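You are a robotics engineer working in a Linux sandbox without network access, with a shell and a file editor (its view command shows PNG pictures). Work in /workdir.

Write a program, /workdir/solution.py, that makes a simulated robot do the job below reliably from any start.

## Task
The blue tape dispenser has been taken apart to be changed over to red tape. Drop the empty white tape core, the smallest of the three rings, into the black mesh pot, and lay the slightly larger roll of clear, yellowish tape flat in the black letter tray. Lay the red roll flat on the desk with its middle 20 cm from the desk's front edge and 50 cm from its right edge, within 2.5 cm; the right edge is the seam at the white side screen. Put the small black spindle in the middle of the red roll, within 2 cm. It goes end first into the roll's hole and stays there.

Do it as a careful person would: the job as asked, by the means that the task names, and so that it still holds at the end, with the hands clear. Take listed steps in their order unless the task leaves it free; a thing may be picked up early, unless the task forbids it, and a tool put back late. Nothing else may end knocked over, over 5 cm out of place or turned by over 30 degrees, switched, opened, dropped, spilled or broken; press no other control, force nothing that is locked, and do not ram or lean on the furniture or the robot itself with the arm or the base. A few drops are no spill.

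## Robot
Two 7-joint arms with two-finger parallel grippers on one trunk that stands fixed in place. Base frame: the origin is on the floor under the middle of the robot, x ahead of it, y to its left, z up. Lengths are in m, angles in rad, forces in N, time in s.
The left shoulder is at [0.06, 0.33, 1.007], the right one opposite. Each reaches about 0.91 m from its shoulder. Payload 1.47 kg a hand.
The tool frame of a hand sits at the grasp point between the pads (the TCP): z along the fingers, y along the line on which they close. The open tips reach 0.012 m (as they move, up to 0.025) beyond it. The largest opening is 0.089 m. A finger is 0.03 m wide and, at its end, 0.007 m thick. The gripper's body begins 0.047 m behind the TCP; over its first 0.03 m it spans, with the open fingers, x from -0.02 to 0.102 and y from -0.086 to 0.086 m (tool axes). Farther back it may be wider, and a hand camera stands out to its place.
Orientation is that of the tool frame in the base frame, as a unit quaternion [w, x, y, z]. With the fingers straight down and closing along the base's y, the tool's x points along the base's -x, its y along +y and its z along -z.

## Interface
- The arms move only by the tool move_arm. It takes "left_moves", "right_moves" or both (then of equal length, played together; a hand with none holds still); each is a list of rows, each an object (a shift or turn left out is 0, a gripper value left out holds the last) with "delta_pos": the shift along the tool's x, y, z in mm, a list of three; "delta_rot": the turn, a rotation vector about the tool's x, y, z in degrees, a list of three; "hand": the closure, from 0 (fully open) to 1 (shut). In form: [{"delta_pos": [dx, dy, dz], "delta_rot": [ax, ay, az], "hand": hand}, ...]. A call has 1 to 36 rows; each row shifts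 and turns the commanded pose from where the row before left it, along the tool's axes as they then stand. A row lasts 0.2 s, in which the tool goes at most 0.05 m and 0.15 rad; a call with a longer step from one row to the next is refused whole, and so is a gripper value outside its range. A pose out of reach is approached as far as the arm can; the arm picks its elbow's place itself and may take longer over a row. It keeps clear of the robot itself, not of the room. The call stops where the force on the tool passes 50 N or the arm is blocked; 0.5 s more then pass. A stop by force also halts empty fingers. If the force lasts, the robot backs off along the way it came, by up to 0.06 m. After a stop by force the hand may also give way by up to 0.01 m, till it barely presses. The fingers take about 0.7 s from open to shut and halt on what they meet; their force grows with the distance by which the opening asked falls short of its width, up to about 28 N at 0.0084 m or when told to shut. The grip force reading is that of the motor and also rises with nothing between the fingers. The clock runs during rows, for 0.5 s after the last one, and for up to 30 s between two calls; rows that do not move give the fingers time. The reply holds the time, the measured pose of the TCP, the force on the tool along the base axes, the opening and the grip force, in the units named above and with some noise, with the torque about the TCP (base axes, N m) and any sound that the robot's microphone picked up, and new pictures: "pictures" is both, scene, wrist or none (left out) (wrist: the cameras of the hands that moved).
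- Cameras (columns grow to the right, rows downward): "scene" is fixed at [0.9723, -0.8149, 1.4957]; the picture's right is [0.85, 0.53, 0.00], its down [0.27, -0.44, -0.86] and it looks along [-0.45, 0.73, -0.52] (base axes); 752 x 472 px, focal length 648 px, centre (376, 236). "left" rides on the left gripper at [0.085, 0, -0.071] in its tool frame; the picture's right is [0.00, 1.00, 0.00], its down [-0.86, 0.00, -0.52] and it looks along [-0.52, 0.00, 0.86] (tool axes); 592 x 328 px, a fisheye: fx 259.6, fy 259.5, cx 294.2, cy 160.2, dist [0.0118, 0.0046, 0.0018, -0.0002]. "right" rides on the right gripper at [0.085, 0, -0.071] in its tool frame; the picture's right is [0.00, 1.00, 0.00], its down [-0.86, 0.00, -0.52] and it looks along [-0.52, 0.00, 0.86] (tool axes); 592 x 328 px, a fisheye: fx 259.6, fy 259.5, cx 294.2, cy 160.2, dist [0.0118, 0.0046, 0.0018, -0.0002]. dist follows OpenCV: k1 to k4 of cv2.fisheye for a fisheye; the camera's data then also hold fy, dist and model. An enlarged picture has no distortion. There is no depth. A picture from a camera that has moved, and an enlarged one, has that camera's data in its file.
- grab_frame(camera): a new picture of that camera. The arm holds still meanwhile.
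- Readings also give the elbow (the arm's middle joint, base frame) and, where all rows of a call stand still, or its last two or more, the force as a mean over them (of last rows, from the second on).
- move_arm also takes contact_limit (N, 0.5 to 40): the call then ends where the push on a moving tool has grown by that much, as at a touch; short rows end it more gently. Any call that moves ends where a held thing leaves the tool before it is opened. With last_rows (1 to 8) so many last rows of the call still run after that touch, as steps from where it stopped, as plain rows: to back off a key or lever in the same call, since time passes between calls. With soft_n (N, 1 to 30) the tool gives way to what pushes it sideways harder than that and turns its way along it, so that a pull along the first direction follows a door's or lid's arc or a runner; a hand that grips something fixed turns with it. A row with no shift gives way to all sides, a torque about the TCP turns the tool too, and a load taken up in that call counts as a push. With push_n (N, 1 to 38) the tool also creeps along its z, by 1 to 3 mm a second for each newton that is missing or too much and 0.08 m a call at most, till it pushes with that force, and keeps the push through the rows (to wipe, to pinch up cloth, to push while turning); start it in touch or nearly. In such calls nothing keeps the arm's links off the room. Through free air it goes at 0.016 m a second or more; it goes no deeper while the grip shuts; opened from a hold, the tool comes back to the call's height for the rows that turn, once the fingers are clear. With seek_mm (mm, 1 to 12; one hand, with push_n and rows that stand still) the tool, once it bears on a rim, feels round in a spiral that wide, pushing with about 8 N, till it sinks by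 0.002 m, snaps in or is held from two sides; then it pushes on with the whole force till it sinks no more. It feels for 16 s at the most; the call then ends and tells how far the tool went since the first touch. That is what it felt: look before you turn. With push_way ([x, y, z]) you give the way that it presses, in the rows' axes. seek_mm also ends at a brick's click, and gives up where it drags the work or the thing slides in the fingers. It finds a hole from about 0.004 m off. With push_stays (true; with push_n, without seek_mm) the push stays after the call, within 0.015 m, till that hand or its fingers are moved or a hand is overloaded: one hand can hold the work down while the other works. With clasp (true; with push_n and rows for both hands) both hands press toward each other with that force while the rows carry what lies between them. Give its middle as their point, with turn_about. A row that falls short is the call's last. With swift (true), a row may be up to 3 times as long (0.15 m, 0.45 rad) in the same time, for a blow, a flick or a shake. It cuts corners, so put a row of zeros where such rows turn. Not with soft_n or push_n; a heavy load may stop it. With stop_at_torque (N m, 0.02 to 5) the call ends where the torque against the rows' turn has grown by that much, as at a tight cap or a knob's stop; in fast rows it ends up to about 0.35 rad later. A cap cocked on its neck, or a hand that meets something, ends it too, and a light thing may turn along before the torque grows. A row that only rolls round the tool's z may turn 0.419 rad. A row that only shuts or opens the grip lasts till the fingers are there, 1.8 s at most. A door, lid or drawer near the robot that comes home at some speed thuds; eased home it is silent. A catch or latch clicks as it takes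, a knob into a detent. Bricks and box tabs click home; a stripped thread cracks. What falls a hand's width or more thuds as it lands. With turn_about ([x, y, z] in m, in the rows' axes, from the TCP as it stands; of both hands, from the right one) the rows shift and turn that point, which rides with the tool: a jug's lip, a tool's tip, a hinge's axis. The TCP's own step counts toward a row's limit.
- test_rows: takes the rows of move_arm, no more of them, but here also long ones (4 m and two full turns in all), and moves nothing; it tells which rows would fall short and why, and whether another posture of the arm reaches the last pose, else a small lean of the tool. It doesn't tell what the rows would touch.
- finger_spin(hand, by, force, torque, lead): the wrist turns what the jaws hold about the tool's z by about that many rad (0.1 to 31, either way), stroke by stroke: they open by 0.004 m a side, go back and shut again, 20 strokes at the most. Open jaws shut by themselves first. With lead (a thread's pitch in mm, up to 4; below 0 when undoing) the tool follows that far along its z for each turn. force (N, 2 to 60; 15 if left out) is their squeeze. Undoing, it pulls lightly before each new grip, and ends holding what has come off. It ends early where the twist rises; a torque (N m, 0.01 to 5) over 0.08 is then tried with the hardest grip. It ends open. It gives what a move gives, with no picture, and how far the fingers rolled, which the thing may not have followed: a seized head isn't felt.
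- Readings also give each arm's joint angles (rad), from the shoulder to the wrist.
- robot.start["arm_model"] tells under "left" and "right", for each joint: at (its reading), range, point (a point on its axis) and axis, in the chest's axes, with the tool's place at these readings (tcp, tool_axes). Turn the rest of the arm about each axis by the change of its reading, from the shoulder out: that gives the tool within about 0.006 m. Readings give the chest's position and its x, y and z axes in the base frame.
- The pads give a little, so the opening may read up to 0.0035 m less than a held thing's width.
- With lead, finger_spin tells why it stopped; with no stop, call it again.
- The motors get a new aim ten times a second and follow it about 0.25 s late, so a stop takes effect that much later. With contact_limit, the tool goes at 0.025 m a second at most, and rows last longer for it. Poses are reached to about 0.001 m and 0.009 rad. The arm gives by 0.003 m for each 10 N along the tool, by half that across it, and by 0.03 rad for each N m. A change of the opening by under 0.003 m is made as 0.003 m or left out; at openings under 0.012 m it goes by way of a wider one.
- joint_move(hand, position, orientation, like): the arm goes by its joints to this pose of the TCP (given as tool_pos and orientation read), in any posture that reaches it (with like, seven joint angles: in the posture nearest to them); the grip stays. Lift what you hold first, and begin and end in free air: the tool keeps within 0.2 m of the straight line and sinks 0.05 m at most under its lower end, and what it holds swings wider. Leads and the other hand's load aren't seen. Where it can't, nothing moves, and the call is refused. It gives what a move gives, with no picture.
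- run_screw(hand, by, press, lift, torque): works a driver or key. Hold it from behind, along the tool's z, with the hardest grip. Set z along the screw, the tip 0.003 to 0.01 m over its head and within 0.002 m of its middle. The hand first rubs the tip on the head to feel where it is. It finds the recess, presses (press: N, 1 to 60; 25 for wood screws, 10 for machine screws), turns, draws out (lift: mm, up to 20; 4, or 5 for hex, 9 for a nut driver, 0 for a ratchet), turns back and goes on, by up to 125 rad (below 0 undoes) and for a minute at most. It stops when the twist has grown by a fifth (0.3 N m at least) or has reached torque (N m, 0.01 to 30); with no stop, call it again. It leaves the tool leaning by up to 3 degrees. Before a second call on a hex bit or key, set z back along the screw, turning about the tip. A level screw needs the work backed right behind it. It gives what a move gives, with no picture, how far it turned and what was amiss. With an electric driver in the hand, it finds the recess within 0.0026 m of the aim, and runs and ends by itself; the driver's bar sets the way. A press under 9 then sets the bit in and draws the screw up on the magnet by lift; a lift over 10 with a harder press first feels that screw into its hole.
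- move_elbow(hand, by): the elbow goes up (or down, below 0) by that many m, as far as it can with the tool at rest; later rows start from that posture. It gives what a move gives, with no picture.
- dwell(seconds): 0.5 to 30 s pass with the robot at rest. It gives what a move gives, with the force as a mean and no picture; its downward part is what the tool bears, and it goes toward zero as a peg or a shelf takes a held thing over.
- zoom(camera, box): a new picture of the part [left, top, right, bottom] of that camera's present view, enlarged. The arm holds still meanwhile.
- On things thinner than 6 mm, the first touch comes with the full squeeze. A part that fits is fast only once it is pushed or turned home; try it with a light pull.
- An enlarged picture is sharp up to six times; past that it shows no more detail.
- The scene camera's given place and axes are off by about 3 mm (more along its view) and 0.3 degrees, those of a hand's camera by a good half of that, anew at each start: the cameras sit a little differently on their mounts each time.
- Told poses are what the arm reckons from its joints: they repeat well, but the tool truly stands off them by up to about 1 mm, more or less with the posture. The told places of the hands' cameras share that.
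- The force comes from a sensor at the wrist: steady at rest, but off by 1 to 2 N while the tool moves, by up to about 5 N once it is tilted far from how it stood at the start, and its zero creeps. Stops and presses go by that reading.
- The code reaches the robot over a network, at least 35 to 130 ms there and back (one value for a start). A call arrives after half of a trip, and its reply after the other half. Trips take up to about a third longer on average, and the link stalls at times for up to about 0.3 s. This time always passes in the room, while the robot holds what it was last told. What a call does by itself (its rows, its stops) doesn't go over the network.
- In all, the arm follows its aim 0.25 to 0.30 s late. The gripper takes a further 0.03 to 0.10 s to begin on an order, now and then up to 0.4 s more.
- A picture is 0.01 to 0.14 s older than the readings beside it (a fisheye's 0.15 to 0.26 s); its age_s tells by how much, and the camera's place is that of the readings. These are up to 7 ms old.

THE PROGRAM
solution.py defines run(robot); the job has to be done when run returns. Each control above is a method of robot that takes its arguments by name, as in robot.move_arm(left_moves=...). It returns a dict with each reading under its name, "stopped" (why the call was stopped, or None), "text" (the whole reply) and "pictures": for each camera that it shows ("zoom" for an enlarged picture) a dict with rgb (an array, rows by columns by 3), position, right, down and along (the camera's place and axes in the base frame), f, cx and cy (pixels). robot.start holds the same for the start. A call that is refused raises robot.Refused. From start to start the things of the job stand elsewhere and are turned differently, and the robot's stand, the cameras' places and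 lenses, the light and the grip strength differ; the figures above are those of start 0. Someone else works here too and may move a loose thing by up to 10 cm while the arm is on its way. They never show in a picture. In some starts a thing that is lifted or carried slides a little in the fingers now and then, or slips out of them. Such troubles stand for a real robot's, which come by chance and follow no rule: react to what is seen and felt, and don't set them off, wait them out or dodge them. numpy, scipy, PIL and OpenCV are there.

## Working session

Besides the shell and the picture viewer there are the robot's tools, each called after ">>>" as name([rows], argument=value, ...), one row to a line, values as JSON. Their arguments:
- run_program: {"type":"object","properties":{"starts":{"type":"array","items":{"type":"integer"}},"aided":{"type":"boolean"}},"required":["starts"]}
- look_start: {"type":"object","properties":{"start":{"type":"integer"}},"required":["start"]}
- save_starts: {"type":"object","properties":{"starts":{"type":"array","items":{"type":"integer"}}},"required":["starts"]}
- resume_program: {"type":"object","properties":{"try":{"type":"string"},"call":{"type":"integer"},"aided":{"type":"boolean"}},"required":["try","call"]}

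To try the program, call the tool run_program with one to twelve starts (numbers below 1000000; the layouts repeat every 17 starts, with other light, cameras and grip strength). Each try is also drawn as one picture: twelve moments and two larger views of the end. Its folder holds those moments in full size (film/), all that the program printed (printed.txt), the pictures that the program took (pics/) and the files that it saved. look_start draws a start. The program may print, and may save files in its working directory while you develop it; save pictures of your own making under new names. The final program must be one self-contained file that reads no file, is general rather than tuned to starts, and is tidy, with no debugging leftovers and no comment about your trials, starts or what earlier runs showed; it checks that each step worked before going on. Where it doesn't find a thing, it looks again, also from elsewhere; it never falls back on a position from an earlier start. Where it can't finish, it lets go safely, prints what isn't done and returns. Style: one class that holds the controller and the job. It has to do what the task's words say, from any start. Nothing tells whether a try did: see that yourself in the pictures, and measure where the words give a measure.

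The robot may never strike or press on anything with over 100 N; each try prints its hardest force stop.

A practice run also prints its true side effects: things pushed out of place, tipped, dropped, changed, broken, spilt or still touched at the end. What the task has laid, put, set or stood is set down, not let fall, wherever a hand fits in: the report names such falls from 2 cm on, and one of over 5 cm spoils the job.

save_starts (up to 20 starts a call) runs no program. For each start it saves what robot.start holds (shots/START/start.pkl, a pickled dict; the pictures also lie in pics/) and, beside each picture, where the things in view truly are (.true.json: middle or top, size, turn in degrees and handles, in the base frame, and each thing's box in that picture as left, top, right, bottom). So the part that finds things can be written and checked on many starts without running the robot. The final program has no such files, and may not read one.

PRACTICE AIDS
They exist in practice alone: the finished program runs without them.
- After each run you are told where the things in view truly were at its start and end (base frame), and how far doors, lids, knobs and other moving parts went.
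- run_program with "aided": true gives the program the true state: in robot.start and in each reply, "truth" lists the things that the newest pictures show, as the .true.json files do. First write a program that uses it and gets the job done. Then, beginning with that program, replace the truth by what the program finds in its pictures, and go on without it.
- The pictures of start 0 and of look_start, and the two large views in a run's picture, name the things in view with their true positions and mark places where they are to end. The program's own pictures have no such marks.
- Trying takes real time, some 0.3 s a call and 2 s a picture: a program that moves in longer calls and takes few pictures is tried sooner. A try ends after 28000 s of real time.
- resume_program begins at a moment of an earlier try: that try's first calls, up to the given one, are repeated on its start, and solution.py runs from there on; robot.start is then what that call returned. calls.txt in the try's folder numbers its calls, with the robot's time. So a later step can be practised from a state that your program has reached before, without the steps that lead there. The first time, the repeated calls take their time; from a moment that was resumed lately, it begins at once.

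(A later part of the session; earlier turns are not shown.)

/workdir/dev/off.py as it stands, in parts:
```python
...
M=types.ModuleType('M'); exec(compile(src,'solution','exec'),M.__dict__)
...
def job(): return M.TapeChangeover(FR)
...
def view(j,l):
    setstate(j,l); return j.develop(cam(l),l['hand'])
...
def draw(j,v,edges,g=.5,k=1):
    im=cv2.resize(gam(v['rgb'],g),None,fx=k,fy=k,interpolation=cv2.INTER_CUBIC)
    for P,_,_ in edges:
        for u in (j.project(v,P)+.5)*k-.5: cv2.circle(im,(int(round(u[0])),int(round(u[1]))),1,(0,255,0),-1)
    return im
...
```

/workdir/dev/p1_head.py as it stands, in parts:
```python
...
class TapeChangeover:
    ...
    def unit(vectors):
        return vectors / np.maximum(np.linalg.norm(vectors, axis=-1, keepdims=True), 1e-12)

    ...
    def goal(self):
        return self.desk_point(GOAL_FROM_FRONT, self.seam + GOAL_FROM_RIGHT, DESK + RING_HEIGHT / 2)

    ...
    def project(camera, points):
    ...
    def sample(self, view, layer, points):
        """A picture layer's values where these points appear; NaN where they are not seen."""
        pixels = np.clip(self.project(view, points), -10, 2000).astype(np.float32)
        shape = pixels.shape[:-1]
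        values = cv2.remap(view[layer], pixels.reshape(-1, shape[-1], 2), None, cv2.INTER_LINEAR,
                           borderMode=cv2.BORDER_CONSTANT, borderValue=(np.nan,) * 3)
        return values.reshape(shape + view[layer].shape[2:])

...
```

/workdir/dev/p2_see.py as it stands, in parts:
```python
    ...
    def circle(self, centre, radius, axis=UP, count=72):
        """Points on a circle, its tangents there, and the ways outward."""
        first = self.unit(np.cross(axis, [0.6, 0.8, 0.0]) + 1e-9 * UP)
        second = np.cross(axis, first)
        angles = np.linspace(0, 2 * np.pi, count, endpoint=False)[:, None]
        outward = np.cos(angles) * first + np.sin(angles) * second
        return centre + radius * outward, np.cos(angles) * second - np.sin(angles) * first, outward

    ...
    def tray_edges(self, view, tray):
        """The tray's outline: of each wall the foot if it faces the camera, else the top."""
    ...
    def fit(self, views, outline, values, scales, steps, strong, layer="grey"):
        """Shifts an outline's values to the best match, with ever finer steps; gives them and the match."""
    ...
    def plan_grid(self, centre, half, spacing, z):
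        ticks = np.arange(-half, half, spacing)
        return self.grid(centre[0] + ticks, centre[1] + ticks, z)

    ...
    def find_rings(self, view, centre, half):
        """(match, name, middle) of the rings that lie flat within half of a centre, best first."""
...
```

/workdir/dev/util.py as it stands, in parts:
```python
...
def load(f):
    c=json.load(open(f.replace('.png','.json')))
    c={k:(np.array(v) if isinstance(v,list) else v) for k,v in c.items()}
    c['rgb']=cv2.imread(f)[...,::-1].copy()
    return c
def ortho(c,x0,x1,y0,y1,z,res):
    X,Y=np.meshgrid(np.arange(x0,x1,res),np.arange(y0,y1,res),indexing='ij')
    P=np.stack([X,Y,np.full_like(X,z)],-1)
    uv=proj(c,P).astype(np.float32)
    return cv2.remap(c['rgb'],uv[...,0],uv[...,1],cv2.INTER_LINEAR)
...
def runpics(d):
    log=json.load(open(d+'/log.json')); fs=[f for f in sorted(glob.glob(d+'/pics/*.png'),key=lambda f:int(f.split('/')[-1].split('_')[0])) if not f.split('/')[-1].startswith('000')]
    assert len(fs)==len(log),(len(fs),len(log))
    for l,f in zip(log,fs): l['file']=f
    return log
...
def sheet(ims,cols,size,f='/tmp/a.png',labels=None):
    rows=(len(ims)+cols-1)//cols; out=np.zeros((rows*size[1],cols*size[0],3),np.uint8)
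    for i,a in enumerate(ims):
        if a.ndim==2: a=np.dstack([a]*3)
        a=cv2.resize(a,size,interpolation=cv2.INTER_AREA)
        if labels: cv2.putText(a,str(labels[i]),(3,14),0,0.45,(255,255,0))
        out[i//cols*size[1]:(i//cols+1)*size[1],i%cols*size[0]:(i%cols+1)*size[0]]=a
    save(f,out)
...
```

View /workdir/runs/012_start2011/film.png

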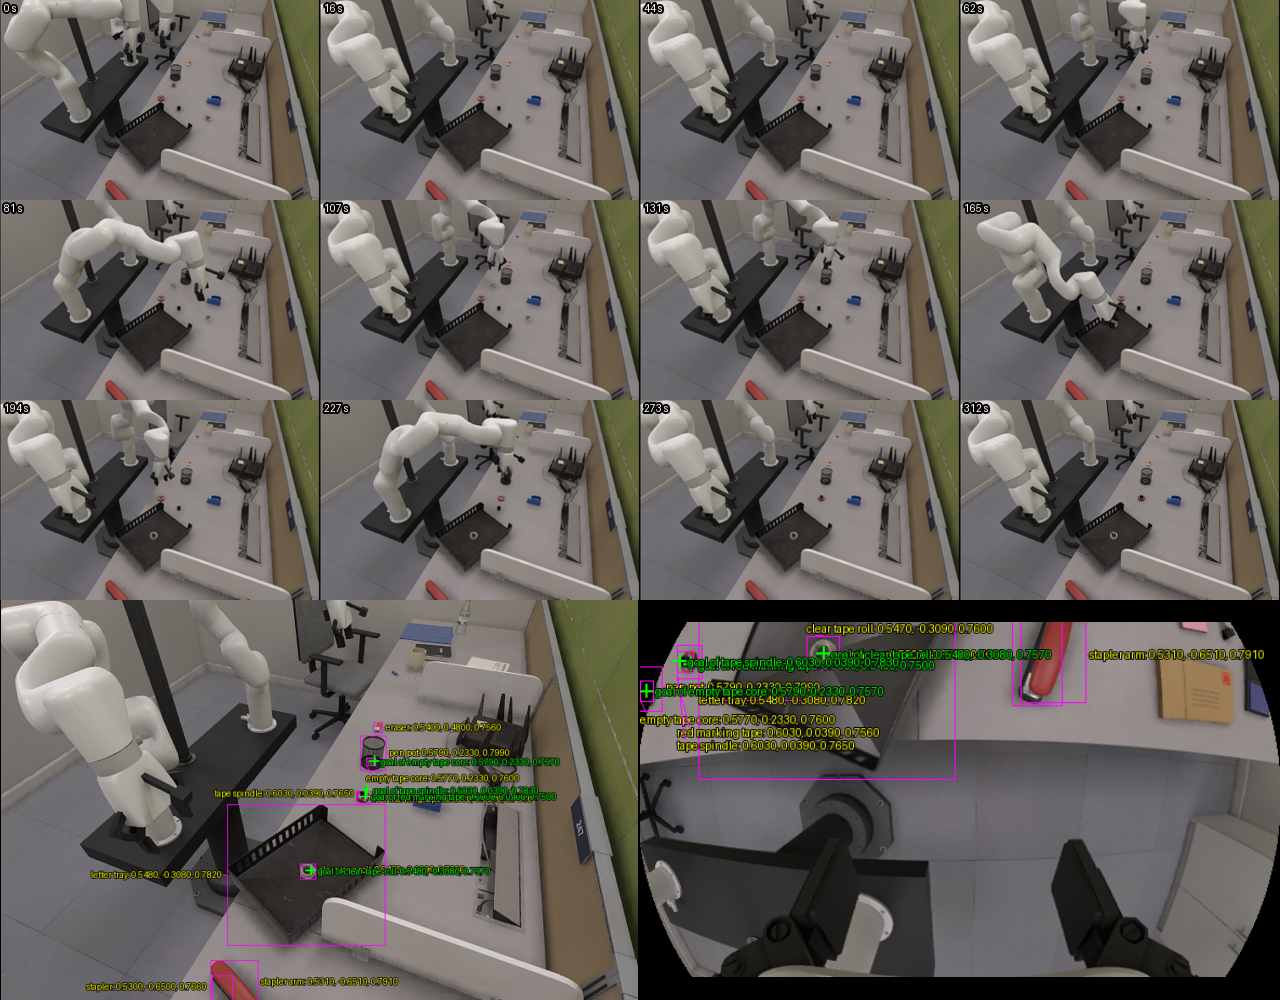

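```bash
cd /workdir; sed -n 26,42p runs/012_start2011/calls.txt | cut -c1-250; ls runs/012_start2011/film; cat dev/util.py | head -60; cat dev/off.py; python3 - <<'E'
import json,numpy as np
from scipy.spatial.transform import Rotation
L=json.load(open('/workdir/runs/012_start2011/log.json'))
for i in (16,17,18):
    d=L[i]; print(d['tag'],d['t'],d['tool'],Rotation.from_matrix(d['R']).as_euler('ZYX'),d['gap'])
E
```

```text
26 26.6 s zoom
27 37.5 s joint_move
28 37.6 s zoom
29 43.8 s joint_move
30 46.5 s joint_move
31 49.6 s move_arm
32 49.7 s zoom
33 51.2 s move_arm
34 56.4 s move_arm
35 56.5 s zoom
36 58.4 s move_arm
37 61.0 s move_arm
38 62.3 s move_arm
39 63.8 s joint_move
40 63.9 s grab_frame
41 64.0 s zoom
42 66.9 s joint_move
00_0s.png
01_16s.png
02_44s.png
03_62s.png
04_81s.png
05_107s.png
06_131s.png
07_165s.png
08_194s.png
09_227s.png
10_273s.png
11_312s.png
import json,cv2,numpy as np,sys
sys.path.insert(0,'/workdir/dev')
from base import *
def load(f):
    c=json.load(open(f.replace('.png','.json')))
    c={k:(np.array(v) if isinstance(v,list) else v) for k,v in c.items()}
    c['rgb']=cv2.imread(f)[...,::-1].copy()
    return c
def ortho(c,x0,x1,y0,y1,z,res):
    X,Y=np.meshgrid(np.arange(x0,x1,res),np.arange(y0,y1,res),indexing='ij')
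    P=np.stack([X,Y,np.full_like(X,z)],-1)
    uv=proj(c,P).astype(np.float32)
    return cv2.remap(c['rgb'],uv[...,0],uv[...,1],cv2.INTER_LINEAR)
def save(f,im): cv2.imwrite(f,im[...,::-1] if im.ndim==3 else im)
import glob
def runpics(d):
    log=json.load(open(d+'/log.json')); fs=[f for f in sorted(glob.glob(d+'/pics/*.png'),key=lambda f:int(f.split('/')[-1].split('_')[0])) if not f.split('/')[-1].startswith('000')]
    assert len(fs)==len(log),(len(fs),len(log))
    for l,f in zip(log,fs): l['file']=f
    return log
def cam(l):
    c={k:(np.array(v) if isinstance(v,list) else v) for k,v in l.items()}
    c['rgb']=cv2.imread(l['file'])[...,::-1].copy(); return c
def sheet(ims,cols,size,f='/tmp/a.png',labels=None):
    rows=(len(ims)+cols-1)//cols; out=np.zeros((rows*size[1],cols*size[0],3),np.uint8)
    for i,a in enumerate(ims):
        if a.ndim==2: a=np.dstack([a]*3)
        a=cv2.resize(a,size,interpolation=cv2.INTER_AREA)
        if labels: cv2.putText(a,str(labels[i]),(3,14),0,0.45,(255,255,0))
        out[i//cols*size[1]:(i//cols+1)*size[1],i%cols*size[0]:(i%cols+1)*size[0]]=a
    save(f,out)
RUNS=['runs/005_start0']+sorted(glob.glob('/workdir/runs/009_*'))+sorted(glob.glob('/workdir/runs/010_*'))
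def gam(a,g=.5): return (255*(a/255.)**g).astype(np.uint8)
import sys,types,pickle,time,importlib
sys.path.insert(0,'/workdir/dev')
from util import *
from scipy.spatial.transform import Rotation
src=''.join(open('/workdir/dev/'+f).read() for f in ['p1_head.py','p2_see.py','p3_act.py'] if glob.glob('/workdir/dev/'+f))
M=types.ModuleType('M'); exec(compile(src,'solution','exec'),M.__dict__)
class FR: start=pickle.load(open('/workdir/shots/0/start.pkl','rb'))
def job(): return M.TapeChangeover(FR)
def setstate(j,l):
    h=l['hand']; x,y,z,w=Rotation.from_matrix(l['R']).as_quat()
    j.state.update({h+'_tool_pos':l['tool'],h+'_orientation':[w,x,y,z],h+'_finger_gap':l['gap']})
def view(j,l):
    setstate(j,l); return j.develop(cam(l),l['hand'])
def tr(l,n): t=l['truth'][n]; return np.array(t.get('centre',t.get('top')))
def surveyviews(j,L):
    W,T=[view(j,l) for l in [l for l in L if l['tag']=='wide'][:8]],[view(j,l) for l in [l for l in L if l['tag']=='tile'][:8]]
    j.calibrate('left',W[:4],T[:4]); j.calibrate('right',W[4:],T[4:])
    return W,T
def caljob(d):
    f='/tmp/cal_'+d.split('/')[-1]+'.pkl'; j=job(); L=runpics(d)
    if not glob.glob(f): surveyviews(j,L); pickle.dump(j.shifts,open(f,'wb'))
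    j.shifts=pickle.load(open(f,'rb')); return j,L
def draw(j,v,edges,g=.5,k=1):
    im=cv2.resize(gam(v['rgb'],g),None,fx=k,fy=k,interpolation=cv2.INTER_CUBIC)
    for P,_,_ in edges:
        for u in (j.project(v,P)+.5)*k-.5: cv2.circle(im,(int(round(u[0])),int(round(u[1]))),1,(0,255,0),-1)
    return im
def world(j,l):
    desk=tr(l,'desk'); j.front=(desk[0]-.29,0); j.seam=desk[1]-.54; j.tray=np.array([*tr(l,'tray')[:2],np.radians(l['truth']['tray']['yaw'])]); j.pot=tr(l,'pot')[:2]
np.set_printoptions(precision=2,suppress=True,linewidth=170)
zoom_view/inspect 37.5 [0.6946, -0.0641, 1.0324] [-8.14122479e-04 -3.80277126e-01 -3.13736265e+00] 0.0888
zoom_view/look_at 49.6 [0.51, 0.1474, 0.9156] [-7.32050130e-01  7.15627219e-04 -3.13972562e+00] 0.0888
zoom_view/look_at 56.4 [0.5114, 0.1493, 0.8106] [-7.32050130e-01  7.15627219e-04 -3.13972562e+00] 0.0529
```

```bash
cd /workdir; cat > /tmp/m1.py <<'E'
import sys; sys.path.insert(0,'/workdir/dev')
from off import *
def lview(j,l):
    j.shifts[l['hand']]=np.array(l['shift']); return view(j,l)
ims=[];labs=[]
for d,p in (('runs/011_start2003',(0.8,-0.07)),('runs/012_start2015',(0.376,-0.219))):
    L=runpics(d); j=job()
    l=L[20]; j.front,j.seam,j.tray,j.pot=[np.array(w) for w in l['world']]
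    sh={x['hand']:np.array(x['shift']) for x in L[17:45]}
    print(d,[ (k,v) for k,v in L[17]['places'].items()])
    for l in L[1:16:2]:
        j.shifts=sh; v=view(j,l)
        r=j.find_rings(v,v['position'],.22)
        print(v['position'],[(round(a,2),b,np.round(c,3)) for a,b,c in r])
        ims.append(v['rgb']);labs.append(d[-4:])
sheet(ims,4,(370,260),labels=labs)
E
python3 /tmp/m1.py; grep -m3 -A1 survey runs/011_start2003/trace.txt | cut -c1-300
```

```text
runs/011_start2003 [('red', [0.709412749292932, 0.21064570406205735, 0.756]), ('core', [0.3910194395238132, -0.024883296697397365, 0.756]), ('spindle', [0.6635003487764195, 0.11303946712112292, 0.765])]
[0.48 0.5  1.13] []
[0.76 0.5  1.13] []
[0.76 0.2  1.13] [(np.float64(0.99), 'red', array([0.71, 0.21, 0.76]))]
[0.48 0.2  1.13] [(np.float64(0.66), None, array([ 0.39, -0.02,  0.76]))]
[ 0.48 -0.4   1.13] []
[ 0.76 -0.4   1.13] []
[ 0.76 -0.1   1.13] []
[ 0.48 -0.1   1.13] [(np.float64(0.73), 'core', array([ 0.39, -0.03,  0.76]))]
runs/012_start2015 [('clear', [0.3769695242529045, -0.21688028875974943, 0.756]), ('red', [0.5514023713699255, 0.13356604892757956, 0.756])]
[0.48 0.5  1.13] []
[0.76 0.5  1.13] []
[0.76 0.2  1.13] [(np.float64(0.76), 'red', array([0.55, 0.13, 0.76]))]
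[0.48 0.2  1.13] [(np.float64(0.67), 'red', array([0.55, 0.14, 0.76]))]
[ 0.48 -0.4   1.13] [(np.float64(0.83), 'core', array([ 0.38, -0.22,  0.76]))]
[ 0.76 -0.4   1.13] []
[ 0.76 -0.1   1.13] [(np.float64(0.86), 'clear', array([ 0.75, -0.12,  0.76]))]
[ 0.48 -0.1   1.13] [(np.float64(0.87), 'clear', array([ 0.38, -0.22,  0.76]))]
36 #29 p17 survey ((0.0000 0.0000)) -> None
36     {red:[0.7094, 0.2106, 0.756] core:[0.391, -0.0249, 0.756] spindle:[0.6635, 0.113, 0.765]} [0.0, 0.0, 1.0] {left:[0.0005, 0.0022, -0.0013] right:[-0.002, 0.0007, 0.0037]}
--
110 #76 p38 survey ((0.0400 -0.0700)) -> None
110     {red:[0.7082, 0.2095, 0.756] core:[0.4382, 0.2049, 0.76] clear:[0.7508, -0.0719, 0.756] spindle:[0.6637, 0.1128, 0.765]} [0.0, 0.0, 1.0] {left:[0.001, 0.0021, -0.0016] right:[-0.0023, 0.0005, 0.0037]}
--
283 #166 p65 survey ((-0.0500 0.1000)) -> None
283     {core:[0.4383, 0.2052, 0.76] clear:[0.5304, -0.2614, 0.76] red:[0.5526, 0.0372, 0.756] spindle:[0.5526, 0.0371, 0.7659]} [0.0, 0.0, 1.0] {left:[0.0008, 0.0022, -0.0013] right:[-0.002, 0.0003, 0.0038]}
```

View /tmp/a.png

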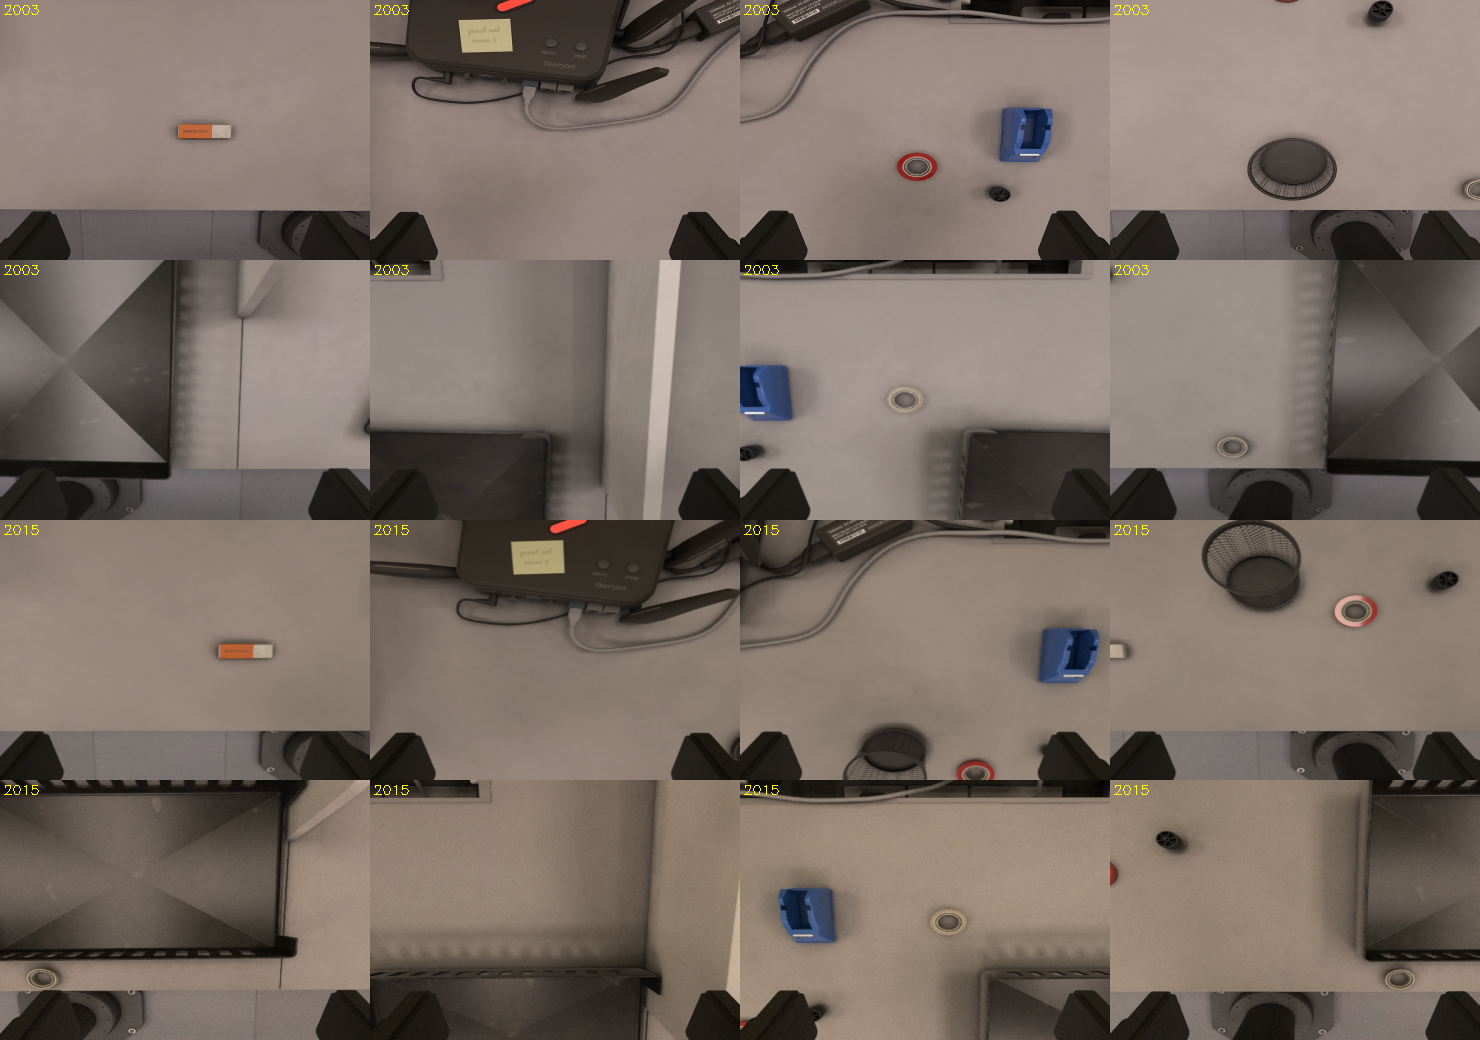

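```bash
cd /workdir; cat > /tmp/m2.py <<'E'
import sys; sys.path.insert(0,'/workdir/dev')
from off import *
ims=[];labs=[]
for d,i,p in (('runs/011_start2003',13,(0.751,-0.072)),('runs/012_start2015',15,(0.376,-0.219)),('runs/012_start2015',13,(0.751,-0.122)),('runs/012_start2015',7,(0.552,0.134))):
    L=runpics(d); j=job()
    l=L[20]; j.front,j.seam,j.tray,j.pot=[np.array(w) for w in l['world']]
    j.shifts={x['hand']:np.array(x['shift']) for x in L[17:45]}; v=view(j,L[i])
    im=ortho(v,p[0]-.035,p[0]+.035,p[1]-.035,p[1]+.035,.762,.0002); ims.append(im)
    top,score=j.fit([v],j.ring_edges,[*p,.762],(1,1,3),(0.001,0.0004,),0.12); print(top,score)
    for r in np.arange(0.011,0.026,0.0007): 
        c=np.nanmedian(j.sample(v,'colour',j.circle(top,r)[0]),0); print('%.1f: %.2f %.2f'%(r*1000,c.mean(),c[1]-c[2]),end=' | ')
    print()
sheet(ims,4,(350,350))
E
python3 /tmp/m2.py
```

```text
[ 0.75 -0.07  0.76] 0.6380267673068576
11.0: -0.54 0.01 | 11.7: -0.42 0.02 | 12.4: -0.20 0.04 | 13.1: -0.06 0.04 | 13.8: -0.10 0.05 | 14.5: -0.20 0.06 | 15.2: -0.16 0.06 | 15.9: -0.02 0.06 | 16.6: 0.08 0.06 | 17.3: 0.06 0.06 | 18.0: 0.01 0.07 | 18.7: -0.01 0.07 | 19.4: -0.02 0.06 | 20.1: -0.05 0.06 | 20.8: -0.10 0.05 | 21.5: -0.13 0.03 | 22.2: -0.13 0.01 | 22.9: -0.11 0.01 | 23.6: -0.09 0.01 | 24.3: -0.08 0.00 | 25.0: -0.07 0.01 | 25.7: -0.05 0.01 | 
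[ 0.38 -0.22  0.76] 0.876945071750217
11.0: -0.63 0.07 | 11.7: -0.48 0.06 | 12.4: -0.25 0.02 | 13.1: -0.07 0.02 | 13.8: -0.19 0.05 | 14.5: -0.42 0.10 | 15.2: -0.37 0.09 | 15.9: -0.08 0.04 | 16.6: 0.05 0.02 | 17.3: 0.03 0.01 | 18.0: -0.18 0.02 | 18.7: -0.25 0.00 | 19.4: -0.25 -0.02 | 20.1: -0.22 -0.02 | 20.8: -0.18 -0.03 | 21.5: -0.15 -0.02 | 22.2: -0.12 -0.02 | 22.9: -0.12 -0.03 | 23.6: -0.10 -0.04 | 24.3: -0.10 -0.05 | 25.0: -0.09 -0.04 | 25.7: -0.09 -0.05 | 
[ 0.75 -0.12  0.76] 0.858480347527398
11.0: -0.68 0.01 | 11.7: -0.55 0.04 | 12.4: -0.24 0.04 | 13.1: -0.03 0.03 | 13.8: -0.16 0.05 | 14.5: -0.34 0.08 | 15.2: -0.29 0.09 | 15.9: -0.05 0.06 | 16.6: 0.11 0.05 | 17.3: 0.06 0.06 | 18.0: -0.02 0.08 | 18.7: -0.02 0.09 | 19.4: -0.01 0.08 | 20.1: -0.02 0.07 | 20.8: -0.09 0.05 | 21.5: -0.18 0.04 | 22.2: -0.20 0.02 | 22.9: -0.18 -0.00 | 23.6: -0.15 -0.00 | 24.3: -0.14 -0.00 | 25.0: -0.12 -0.00 | 25.7: -0.10 0.00 | 
[0.55 0.13 0.76] 0.6712392171223959
11.0: -0.64 0.02 | 11.7: -0.51 0.04 | 12.4: -0.23 0.04 | 13.1: -0.09 0.04 | 13.8: -0.21 0.04 | 14.5: -0.38 0.07 | 15.2: -0.30 0.07 | 15.9: -0.04 0.05 | 16.6: 0.12 0.02 | 17.3: 0.23 0.01 | 18.0: 0.27 -0.02 | 18.7: 0.29 -0.03 | 19.4: 0.29 -0.03 | 20.1: 0.29 -0.04 | 20.8: 0.29 -0.04 | 21.5: 0.29 -0.04 | 22.2: 0.28 -0.04 | 22.9: 0.20 -0.04 | 23.6: -0.05 -0.02 | 24.3: -0.22 -0.01 | 25.0: -0.19 -0.01 | 25.7: -0.16 -0.01 | 
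```

View /tmp/a.png

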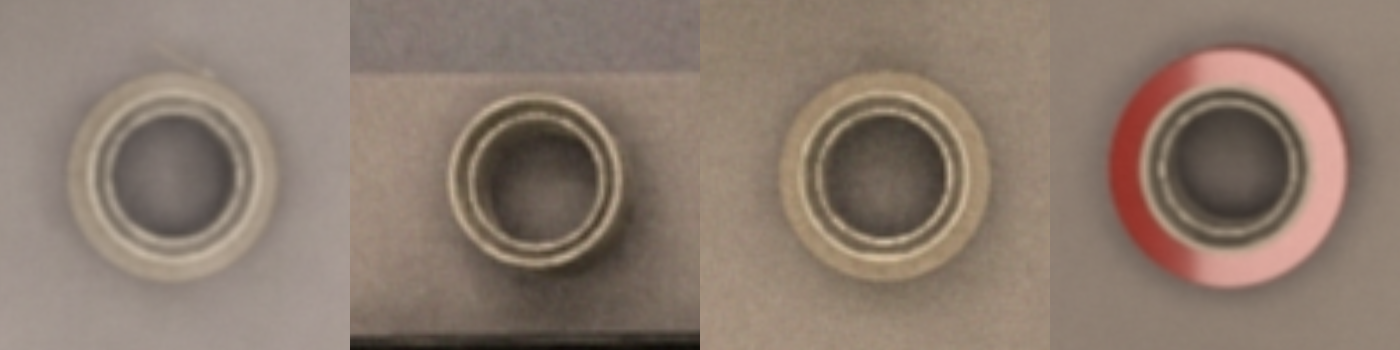

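```bash
cd /workdir; cat >> dev/off.py <<'E'
def layout(n):
    t=json.load(open('/workdir/shots/%d/pics/000_scene.true.json'%(n%17))) if glob.glob('/workdir/shots/%d/pics/000_scene.true.json'%(n%17)) else None
    return t
def ownjob(d):
    """job with the world and the camera shifts that an unaided run found"""
    L=runpics(d); j=job(); l=[l for l in L if l['world'][1] is not None][0]
    j.front,j.seam,j.tray,j.pot=[np.array(w) for w in l['world']]
    j.shifts={x['hand']:np.array(x['shift']) for x in L}
    return j,L
OWN=sorted(glob.glob('/workdir/runs/011_*')+glob.glob('/workdir/runs/012_*'))
E
ls shots/0 shots/0/pics; cat shots/0/pics/*scene.true.json | head -c 900; cat tab.py
```

```text
shots/0:
pics
start.pkl

shots/0/pics:
000_left.json
000_left.png
000_left.true.json
000_right.json
000_right.png
000_right.true.json
000_scene.json
000_scene.png
000_scene.true.json
{"time_s": 0.0, "things": [{"name": "empty tape core", "centre": [0.672, -0.045, 0.756], "size": [0.035, 0.035, 0.012], "yaw": -118.0, "tilt": 0, "foot_top_z": [0.75, 0.762], "box": [457, 355, 479, 375]}, {"name": "pen pot", "centre": [0.558, 0.278, 0.799], "size": [0.08, 0.08, 0.098], "yaw": -166.0, "tilt": 0, "foot_top_z": [0.75, 0.848], "box": [464, 208, 508, 268]}, {"name": "clear tape roll", "centre": [0.801, -0.072, 0.756], "size": [0.042, 0.042, 0.012], "yaw": -90.0, "tilt": 0, "foot_top_z": [0.75, 0.762], "box": [523, 393, 552, 418]}, {"name": "letter tray", "centre": [0.6, -0.261, 0.782], "size": [0.255, 0.345, 0.065], "yaw": 177.0, "tilt": 0, "foot_top_z": [0.75, 0.815], "box": [209, 313, 493, 472]}, {"name": "red marking tape", "centre": [0.426, 0.13, 0.756], "size": [0.048, 0.046, 0.012], "yaw": 118.0, "tilt": 0, "foot_top_z": [0.75, 0.762], "box": [382, 262, 406, 280]}, {"naimport json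,pickle,glob,sys
for s in range(17):
    th={}
    for c in ['scene','left','right']:
        for t in json.load(open(f'shots/{s}/pics/000_{c}.true.json'))['things']:
            th.setdefault(t['name'],t)
    st=pickle.load(open(f'shots/{s}/start.pkl','rb'))
    print('---',s,st['left_tool_pos'],st['left_orientation'],st['right_tool_pos'],st['right_orientation'],st['chest position'],st['pictures']['scene']['position'],st['pictures']['scene']['f'])
    for n in sorted(th):
        t=th[n]
        print('   ',n.ljust(18),t.get('centre',t.get('top')),t['size'],t['yaw'],t.get('tilt'))
```

```bash
cd /workdir; python3 - <<'E'
s=open('dev/off.py').read()
a=s.index('def layout(n):'); b=s.index('def ownjob')
s=s[:a]+'''LONG={'empty tape core':'core','clear tape roll':'clear','red marking tape':'red','tape spindle':'spindle','pen pot':'pot','letter tray':'tray','tape dispenser':'dispenser','eraser':'eraser','middle desk':'desk'}
def layout(d):
    n=int(d.split('start')[-1])%17; th={}
    for c in ['scene','left','right']:
        for t in json.load(open(f'/workdir/shots/{n}/pics/000_{c}.true.json'))['things']:
            if t['name'] in LONG: th.setdefault(LONG[t['name']],np.array(t.get('centre',t.get('top'))))
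    return th
'''+s[b:]
open('dev/off.py','w').write(s)
E
cat > /tmp/m3.py <<'E'
import sys; sys.path.insert(0,'/workdir/dev')
from off import *
from multiprocessing import Pool
cv2.setNumThreads(1)
RR=np.arange(0.010,0.0301,0.0005)
def one(d):
    j,L=ownjob(d); T=layout(d); out=[]
    spots=[(n,T[n]) for n in('core','clear','red')]
    spots+=[('core',np.array([*j.pot,.76])),('clear',np.array([*j.tray[:2],.76])),('red',j.goal())]
    for i,l in enumerate(L):
        if not l['tag'].startswith('zoom'): continue
        v=view(j,l)
        for k,(n,p) in enumerate(spots):
            top=p+.006*M.UP; u=j.project(v,top); h,w=v['grey'].shape
            if not(0<u[0]<w and 0<u[1]<h) or (top-v['position'])@v['along']<0: continue
            best=None
            # coarse search
            pts=j.plan_grid(p,0.016,0.0006,top[2]); 
            cand=[j.fit([v],j.ring_edges,top+np.array([dx,dy,0]),(1,1,3),(0.001,0.0004),0.12) for dx,dy in ((0,0),(.002,0),(-.002,0),(0,.002),(0,-.002))]
            t,s=max(cand,key=lambda c:c[1])
            if s<0.3: continue
            away=j.unit((t-v['position'])*[1,1,0])
            prof=np.array([j.sample(v,'colour',j.circle(t,r)[0]) for r in RR]); outw=j.circle(t,.01)[2]@away
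            sight=j.unit(t-v['position'])
            found=[(a,b) for a,b,c in j.find_rings(v,p,0.01)]
            out.append(dict(d=d,i=i,n=n,k=k,s=s,prof=prof,outw=outw,nadir=np.degrees(np.arccos(-sight[2])),tag=l['tag'],found=found,dist=np.linalg.norm(t-v['position']),top=t))
    return out
if __name__=='__main__':
    with Pool(2) as p: R=sum(p.map(one,OWN),[])
    pickle.dump(R,open('/tmp/rings.pkl','wb')); print(len(R))
    for r in R:
        if not r['found'] or r['found'][0][1]!=r['n']: print(r['d'][-4:],r['i'],r['n'],r['k'],'%.2f'%r['s'],int(r['nadir']),r['tag'],r['found'])
E
time python3 /tmp/m3.py
```

```text
multiprocessing.pool.RemoteTraceback: 
"""
Traceback (most recent call last):
  File "/tmp/m3.py", line 12, in one
    v=view(j,l)
  File "/workdir/dev/off.py", line 13, in view
    setstate(j,l); return j.develop(cam(l),l['hand'])
                                    ~~~^^^
  File "/workdir/dev/util.py", line 22, in cam
    c={k:(np.array(v) if isinstance(v,list) else v) for k,v in l.items()}
          ~~~~~~~~^^^
ValueError: setting an array element with a sequence. The requested array has an inhomogeneous shape after 1 dimensions. The detected shape was (4,) + inhomogeneous part.
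"""

The above exception was the direct cause of the following exception:

Traceback (most recent call last):
  File "/tmp/m3.py", line 29, in <module>
    with Pool(2) as p: R=sum(p.map(one,OWN),[])
                             ~~~~~^^^^^^^^^
ValueError: setting an array element with a sequence. The requested array has an inhomogeneous shape after 1 dimensions. The detected shape was (4,) + inhomogeneous part.

real	0m19.608s
user	0m34.616s
sys	0m0.192s
```

```bash
cd /workdir; sed -i "s/    c={k:(np.array(v) if isinstance(v,list) else v) for k,v in l.items()}/    c={k:(np.array(v) if isinstance(v,list) and k!='world' else v) for k,v in l.items()}/" dev/util.py; time python3 /tmp/m3.py
```

```text
382
2000 28 core 3 0.48 49 zoom_view/look_at []
2000 39 core 3 0.63 29 zoom_view/survey []
2002 36 core 3 0.64 27 zoom_view/survey []
2003 44 core 3 0.49 54 zoom_view/look_at []
2003 63 core 3 0.59 29 zoom_view/survey []
2004 42 clear 4 0.54 36 zoom_view/survey [(np.float64(0.5236746668815613), None)]
2006 38 core 3 0.67 23 zoom_view/survey []
2007 5 core 0 0.64 33 zoom_view/survey [(np.float64(0.6269043684005737), None)]
2010 32 core 3 0.75 28 zoom_view/survey [(np.float64(0.7507882714271545), None)]
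2010 44 clear 4 0.66 33 zoom_view/survey []
2011 24 clear 1 0.89 29 zoom_view/survey [(np.float64(0.8898258209228516), None)]
2013 44 clear 4 0.74 29 zoom_view/survey []
2014 13 core 0 0.62 33 zoom_view/survey [(np.float64(0.601600170135498), None)]
2014 24 core 3 0.57 46 zoom_view/look_at []
2014 27 core 3 0.45 51 zoom_view/look_at []
2014 32 core 3 0.76 24 zoom_view/survey [(np.float64(0.7566524081759982), 'clear')]
2015 40 clear 1 0.94 27 zoom_view/look_at []
2015 42 core 3 0.57 39 zoom_view/look_at []
2015 47 red 5 1.00 18 zoom_view/seat_pose []
real	1m55.095s
user	3m34.959s
sys	0m0.603s
```

```bash
cd /workdir; cat > /tmp/m4.py <<'E'
import pickle,numpy as np,warnings; warnings.simplefilter('ignore')
R=pickle.load(open('/tmp/rings.pkl','rb')); RR=np.arange(0.010,0.0301,0.0005)
def col(r,a,b,far=-0.2):
    v=r['prof'][(RR>a/1000-1e-6)&(RR<b/1000+1e-6)][:,r['outw']>far].reshape(-1,3); v=v[np.isfinite(v[:,0])]
    return np.median(v,0) if len(v)>20 else np.full(3,np.nan)
def pair(r,a,b,far=-0.2):
    # per-direction differences
    A=np.nanmean(r['prof'][(RR>a[0]/1000-1e-6)&(RR<a[1]/1000+1e-6)],0);B=np.nanmean(r['prof'][(RR>b[0]/1000-1e-6)&(RR<b[1]/1000+1e-6)],0)
    v=(A-B)[r['outw']>far]; v=v[np.isfinite(v[:,0])]
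    return np.median(v,0) if len(v)>12 else np.full(3,np.nan)
from collections import defaultdict
G=defaultdict(list)
for r in R:
    if r['n']=='red': continue
    a=pair(r,(18.5,20),(22,23.5)); b=pair(r,(18.5,20),(16.5,17)); c=pair(r,(18.5,20),(22,23.5),-2)
    G[(r['n'],r['k'],'far' if r['dist']>.3 else 'near')].append((a.mean(),a[1]-a[2],b.mean(),b[1]-b[2],c.mean(),c[1]-c[2]))
np.set_printoptions(precision=3,suppress=True,linewidth=170)
for k in sorted(G):
    g=np.array(G[k]); print(k,len(g)); print('   min',np.nanmin(g,0)); print('   med',np.nanmedian(g,0)); print('   max',np.nanmax(g,0))
E
python3 /tmp/m4.py
```

```text
('clear', 1, 'far') 21
   min [-0.034  0.051 -0.167  0.005  0.014  0.043]
   med [ 0.104  0.065 -0.125  0.016  0.102  0.064]
   max [ 0.169  0.075 -0.086  0.032  0.167  0.071]
('clear', 1, 'near') 36
   min [-0.054  0.061 -0.191 -0.044  0.039  0.047]
   med [ 0.184  0.075 -0.085  0.014  0.181  0.07 ]
   max [0.298 0.091 0.181 0.034 0.283 0.086]
('clear', 4, 'far') 29
   min [ 0.215  0.023 -0.303  0.013  0.194 -0.051]
   med [ 0.702  0.067 -0.227  0.041  0.508  0.058]
   max [ 0.92   0.094 -0.149  0.062  0.893  0.097]
('clear', 4, 'near') 16
   min [ 0.567  0.074 -0.263  0.036  0.624  0.085]
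   med [ 0.937  0.093 -0.224  0.053  0.91   0.095]
   max [ 0.994  0.121 -0.191  0.07   0.97   0.121]
('core', 0, 'far') 29
   min [-0.155 -0.011 -0.399 -0.055 -0.155 -0.006]
   med [-0.106  0.001 -0.262 -0.04  -0.113  0.007]
   max [-0.078  0.007  0.065 -0.026  0.003  0.054]
('core', 0, 'near') 34
   min [-0.158 -0.007 -0.405 -0.112 -0.155  0.001]
   med [-0.083  0.001 -0.306 -0.062 -0.096  0.01 ]
   max [-0.026  0.016  0.026 -0.032 -0.015  0.026]
('core', 3, 'far') 45
   min [-0.12  -0.005 -1.216 -0.07  -0.109 -0.003]
   med [-0.042  0.014 -0.972 -0.033 -0.023  0.015]
   max [ 0.434  0.068 -0.715  0.087  0.401  0.065]
('core', 3, 'near') 5
   min [-0.068 -0.009 -1.134 -0.05  -0.056  0.001]
   med [-0.05   0.004 -0.931 -0.036 -0.028  0.008]
   max [ 0.174  0.028 -0.553 -0.011  0.234  0.044]
```

```bash
cd /workdir; grep -n "find_tray\|clear" runs/012_start2005/trace.txt | cut -c1-220; for d in runs/011_* runs/012_*; do echo $d $(grep -h "find_tray\|find_pot" $d/trace.txt | sed 's/.*\] \([0-9.]*\))$/\1/' | tr '\n' ' ') $(grep -h "touch_down" $d/trace.txt | sed 's/.*-> //' | tr '\n' ' ') $(grep -h "find_held\|find_spindle_in" $d/trace.txt | sed 's/.*-> (\([0-9.]*\) \[[^,]*,[^,]*, \([0-9.]*\)\].*/\1@\2/' | tr '\n' ' '); done; grep -h SOUND runs/01[12]_*/trace.txt | cut -d' ' -f2- | sort | uniq -c
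```

```text
2:24 #26 p16 find_tray ([0.652, 0.05, 0.75] 0.5500) -> ([0.5706, -0.3033, 1.4658] 0.6133)
7:37     {red:[0.7474, 0.2493, 0.756] core:[0.4585, -0.0458, 0.756] clear:[0.8018, -0.0702, 0.756] spindle:[0.4773, 0.0837, 0.765]} [0.0, 0.0, 1.0] {left:[0.0006, -0.0011, -0.0016] right:[-0.0004, -0.0011, 0.0006]}
19:87 #52 p22 find_rings ([0.8018, -0.0702, 0.756] 0.1300) -> ((0.9151 clear [0.8014, -0.0702, 0.756]))
20:87 #52 p22 look_at (right clear 0.1300) -> 0.0004
21:94 #55 p23 find_rings ([0.8014, -0.0702, 0.756] 0.0200) -> ((0.9095 clear [0.8012, -0.0709, 0.756]))
22:94 #55 p23 look_at (right clear 0.0200) -> 0.0007
23:99 #57 p23 take (clear False) -> (right [-0.007, 0.0, 0.0228] [0.5678, -0.3034, 0.7836, 0.0523, 0.4189, 0.0])
25:109 #59 p23 carry (right clear [-0.007, 0.0, 0.0228] [0.5678, -0.3034, 0.8086, 0.0523, 0.4189, 0.0]) -> None
30:119 #65 p24 find_rings ([0.5706, -0.3033, 0.76] 0.0400) -> ((0.9939 clear [0.5715, -0.3022, 0.76]))
31:119 #65 p24 look_at (right clear 0.0400) -> 0.0013
32:119 #65 p24 do_step (clear) -> None
67:228 #133 p47 find_tray ([0.652, 0.05, 0.75] 0.5500) -> ([0.5775, -0.3041, 1.4574] 0.5934)
72:242     {clear:[0.5707, -0.302, 0.76] core:[0.5675, 0.2952, 0.76] red:[0.6014, 0.0389, 0.756] spindle:[0.6014, 0.039, 0.7651]} [0.0, 0.0, 1.0] {left:[0.0004, -0.0007, -0.0018] right:[-0.0004, -0.0005, 0.0011]}
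runs/011_start2000 0.7622 0.4676 0.7432 0.4676 -0.0005 -0.0002 0.0046 0.0000@0.8048 0.9039@0.795 0.8373@0.7654 0.8195@0.7657
runs/011_start2001 0.7245 0.3305 0.7171 0.3172 0.0002 0.0005 0.0049 0.9122@0.7958 0.8525@0.7657 0.8457@0.7655
runs/011_start2002 0.7400 0.3738 0.6857 0.4221 0.0004 -0.0012 0.0038 0.8835@0.7946 0.8167@0.7648 0.8172@0.7651
runs/011_start2003 0.7359 0.3197 0.7609 0.3954 0.8281 0.5519 -0.0002 -0.0006 0.0054 0.9201@0.7947 0.8573@0.766 0.8340@0.7659
runs/012_start2004 0.7018 0.3533 0.7870 0.4388 0.0001 0.0005 0.0046 0.9148@0.7951 0.8596@0.7656 0.8515@0.7651
runs/012_start2005 0.6133 0.3893 0.5934 0.4744 0.0005 0.0004 0.0045 0.9100@0.7949 0.8641@0.7652 0.8513@0.7651
runs/012_start2006 0.6743 0.3859 0.5742 0.4884 -0.0003 -0.0002 0.0043 0.8979@0.7952 0.8393@0.7657 0.8240@0.7653
runs/012_start2007 0.6300 0.4282 0.7139 0.3852 -0.0003 0.0001 0.0041 0.0000@0.8494 0.9023@0.7935 0.8447@0.7654 0.8036@0.7652
runs/012_start2008 0.7805 0.3425 0.6777 0.3888 -0.0001 0.0003 0.0042 0.9061@0.7948 0.8483@0.7654 0.8110@0.7654
runs/012_start2009 0.6783 0.4472 0.6710 0.3823 0.0006 -0.0000 0.0047 0.8938@0.7944 0.8565@0.7652 0.8426@0.7649
runs/012_start2010 0.7440 0.4101 0.7651 0.4297 -0.0007 0.0005 0.0047 0.9163@0.7948 0.8507@0.7657 0.8330@0.7655
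runs/012_start2011 0.7268 0.4720 0.7080 0.3469 0.7353 0.4831 -0.0005 0.0002 0.0058 0.9141@0.7954 0.8532@0.7654 0.8489@0.7652
runs/012_start2012 0.5778 0.3351 0.5846 0.3553 0.0006 -0.0000 0.0061 0.9139@0.7965 0.8682@0.7655 0.8527@0.7651
runs/012_start2013 0.7810 0.4835 0.7386 0.4905 0.0001 0.0004 0.0037 0.8545@0.7941 0.7236@0.7631 0.8158@0.764
runs/012_start2014 0.6641 0.3518 0.6314 0.3210 -0.0008 0.0002 0.0041 0.9101@0.7952 0.8652@0.7655 0.8515@0.7657
runs/012_start2015 0.5294 0.3728 0.7511 0.4427 0.5602 0.3511 -0.0003 -0.0002 0.0044 0.8953@0.7952 0.8571@0.7647 0.8424@0.7645
     11   SOUND heard: thud
```

```bash
cd /workdir; cat > /tmp/m5.py <<'E'
import sys; sys.path.insert(0,'/workdir/dev')
from off import *
for d in OWN:
    L=runpics(d); T=layout(d); ws=[]
    for l in L:
        if l['world'][2] is not None and l['world'][2] not in [w[2] for w in ws]: ws.append(l['world'])
    print(d[-4:],[ (np.round((np.array(w[2][:2])-T['tray'][:2])*1000).tolist(),np.round((np.array(w[3][:2])-T['pot'][:2])*1000).tolist()) for w in ws], np.round((ws[0][0][0]-T['desk'][0]+.29)*1000),np.round((ws[0][1]-T['desk'][1]+.54)*1000))
d='runs/012_start2005'; j,L=ownjob(d); T=layout(d)
ims=[]
for l in L[8:16:2]:
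    v=view(j,l); ims.append(draw(j,v,j.tray_edges(v,np.array([*T['tray'][:2],np.radians(-96)])),k=1.3))
sheet(ims,2,(770,426))
E
python3 /tmp/m5.py
```

```text
2000 [([0.0, 0.0], [-2.0, 1.0]), ([-1.0, 1.0], [-0.0, -1.0])] 0.0 -1.0
2001 [([-1.0, 1.0], [-0.0, 1.0]), ([-1.0, 2.0], [-1.0, 1.0])] 0.0 1.0
2002 [([1.0, -1.0], [1.0, -1.0]), ([-1.0, -2.0], [1.0, 2.0])] 0.0 -2.0
2003 [([-2.0, -1.0], [0.0, -1.0]), ([-2.0, -0.0], [0.0, 1.0]), ([1.0, -1.0], [1.0, -1.0])] 2.0 -1.0
2004 [([1.0, 1.0], [1.0, 1.0]), ([0.0, 1.0], [1.0, -1.0])] 0.0 0.0
2005 [([12.0, 2.0], [0.0, 3.0]), ([19.0, 1.0], [1.0, 2.0])] 2.0 1.0
2006 [([-1.0, 2.0], [1.0, 1.0]), ([3.0, -0.0], [1.0, 1.0])] 0.0 1.0
2007 [([0.0, -0.0], [1.0, 1.0]), ([-0.0, -0.0], [0.0, 1.0])] 0.0 0.0
2008 [([-2.0, 1.0], [1.0, -0.0]), ([-1.0, -2.0], [1.0, -3.0])] 0.0 0.0
2009 [([1.0, 1.0], [1.0, 1.0]), ([0.0, 1.0], [1.0, 2.0])] 0.0 0.0
2010 [([1.0, -1.0], [-0.0, 1.0]), ([-2.0, -1.0], [-0.0, -1.0])] 0.0 -1.0
2011 [([3.0, -2.0], [0.0, 1.0]), ([0.0, -1.0], [87.0, -13.0]), ([-0.0, 1.0], [89.0, -18.0])] 2.0 -2.0
2012 [([2.0, 1.0], [2.0, -0.0]), ([1.0, 0.0], [-0.0, 2.0])] 2.0 0.0
2013 [([0.0, -1.0], [0.0, -2.0]), ([-0.0, -1.0], [1.0, 2.0])] 0.0 -1.0
2014 [([-1.0, -1.0], [0.0, -1.0]), ([-1.0, -3.0], [1.0, -3.0])] 0.0 -2.0
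2015 [([-0.0, 3.0], [0.0, -1.0]), ([-0.0, 1.0], [-1.0, 0.0]), ([7.0, -0.0], [0.0, 0.0])] 0.0 1.0
```

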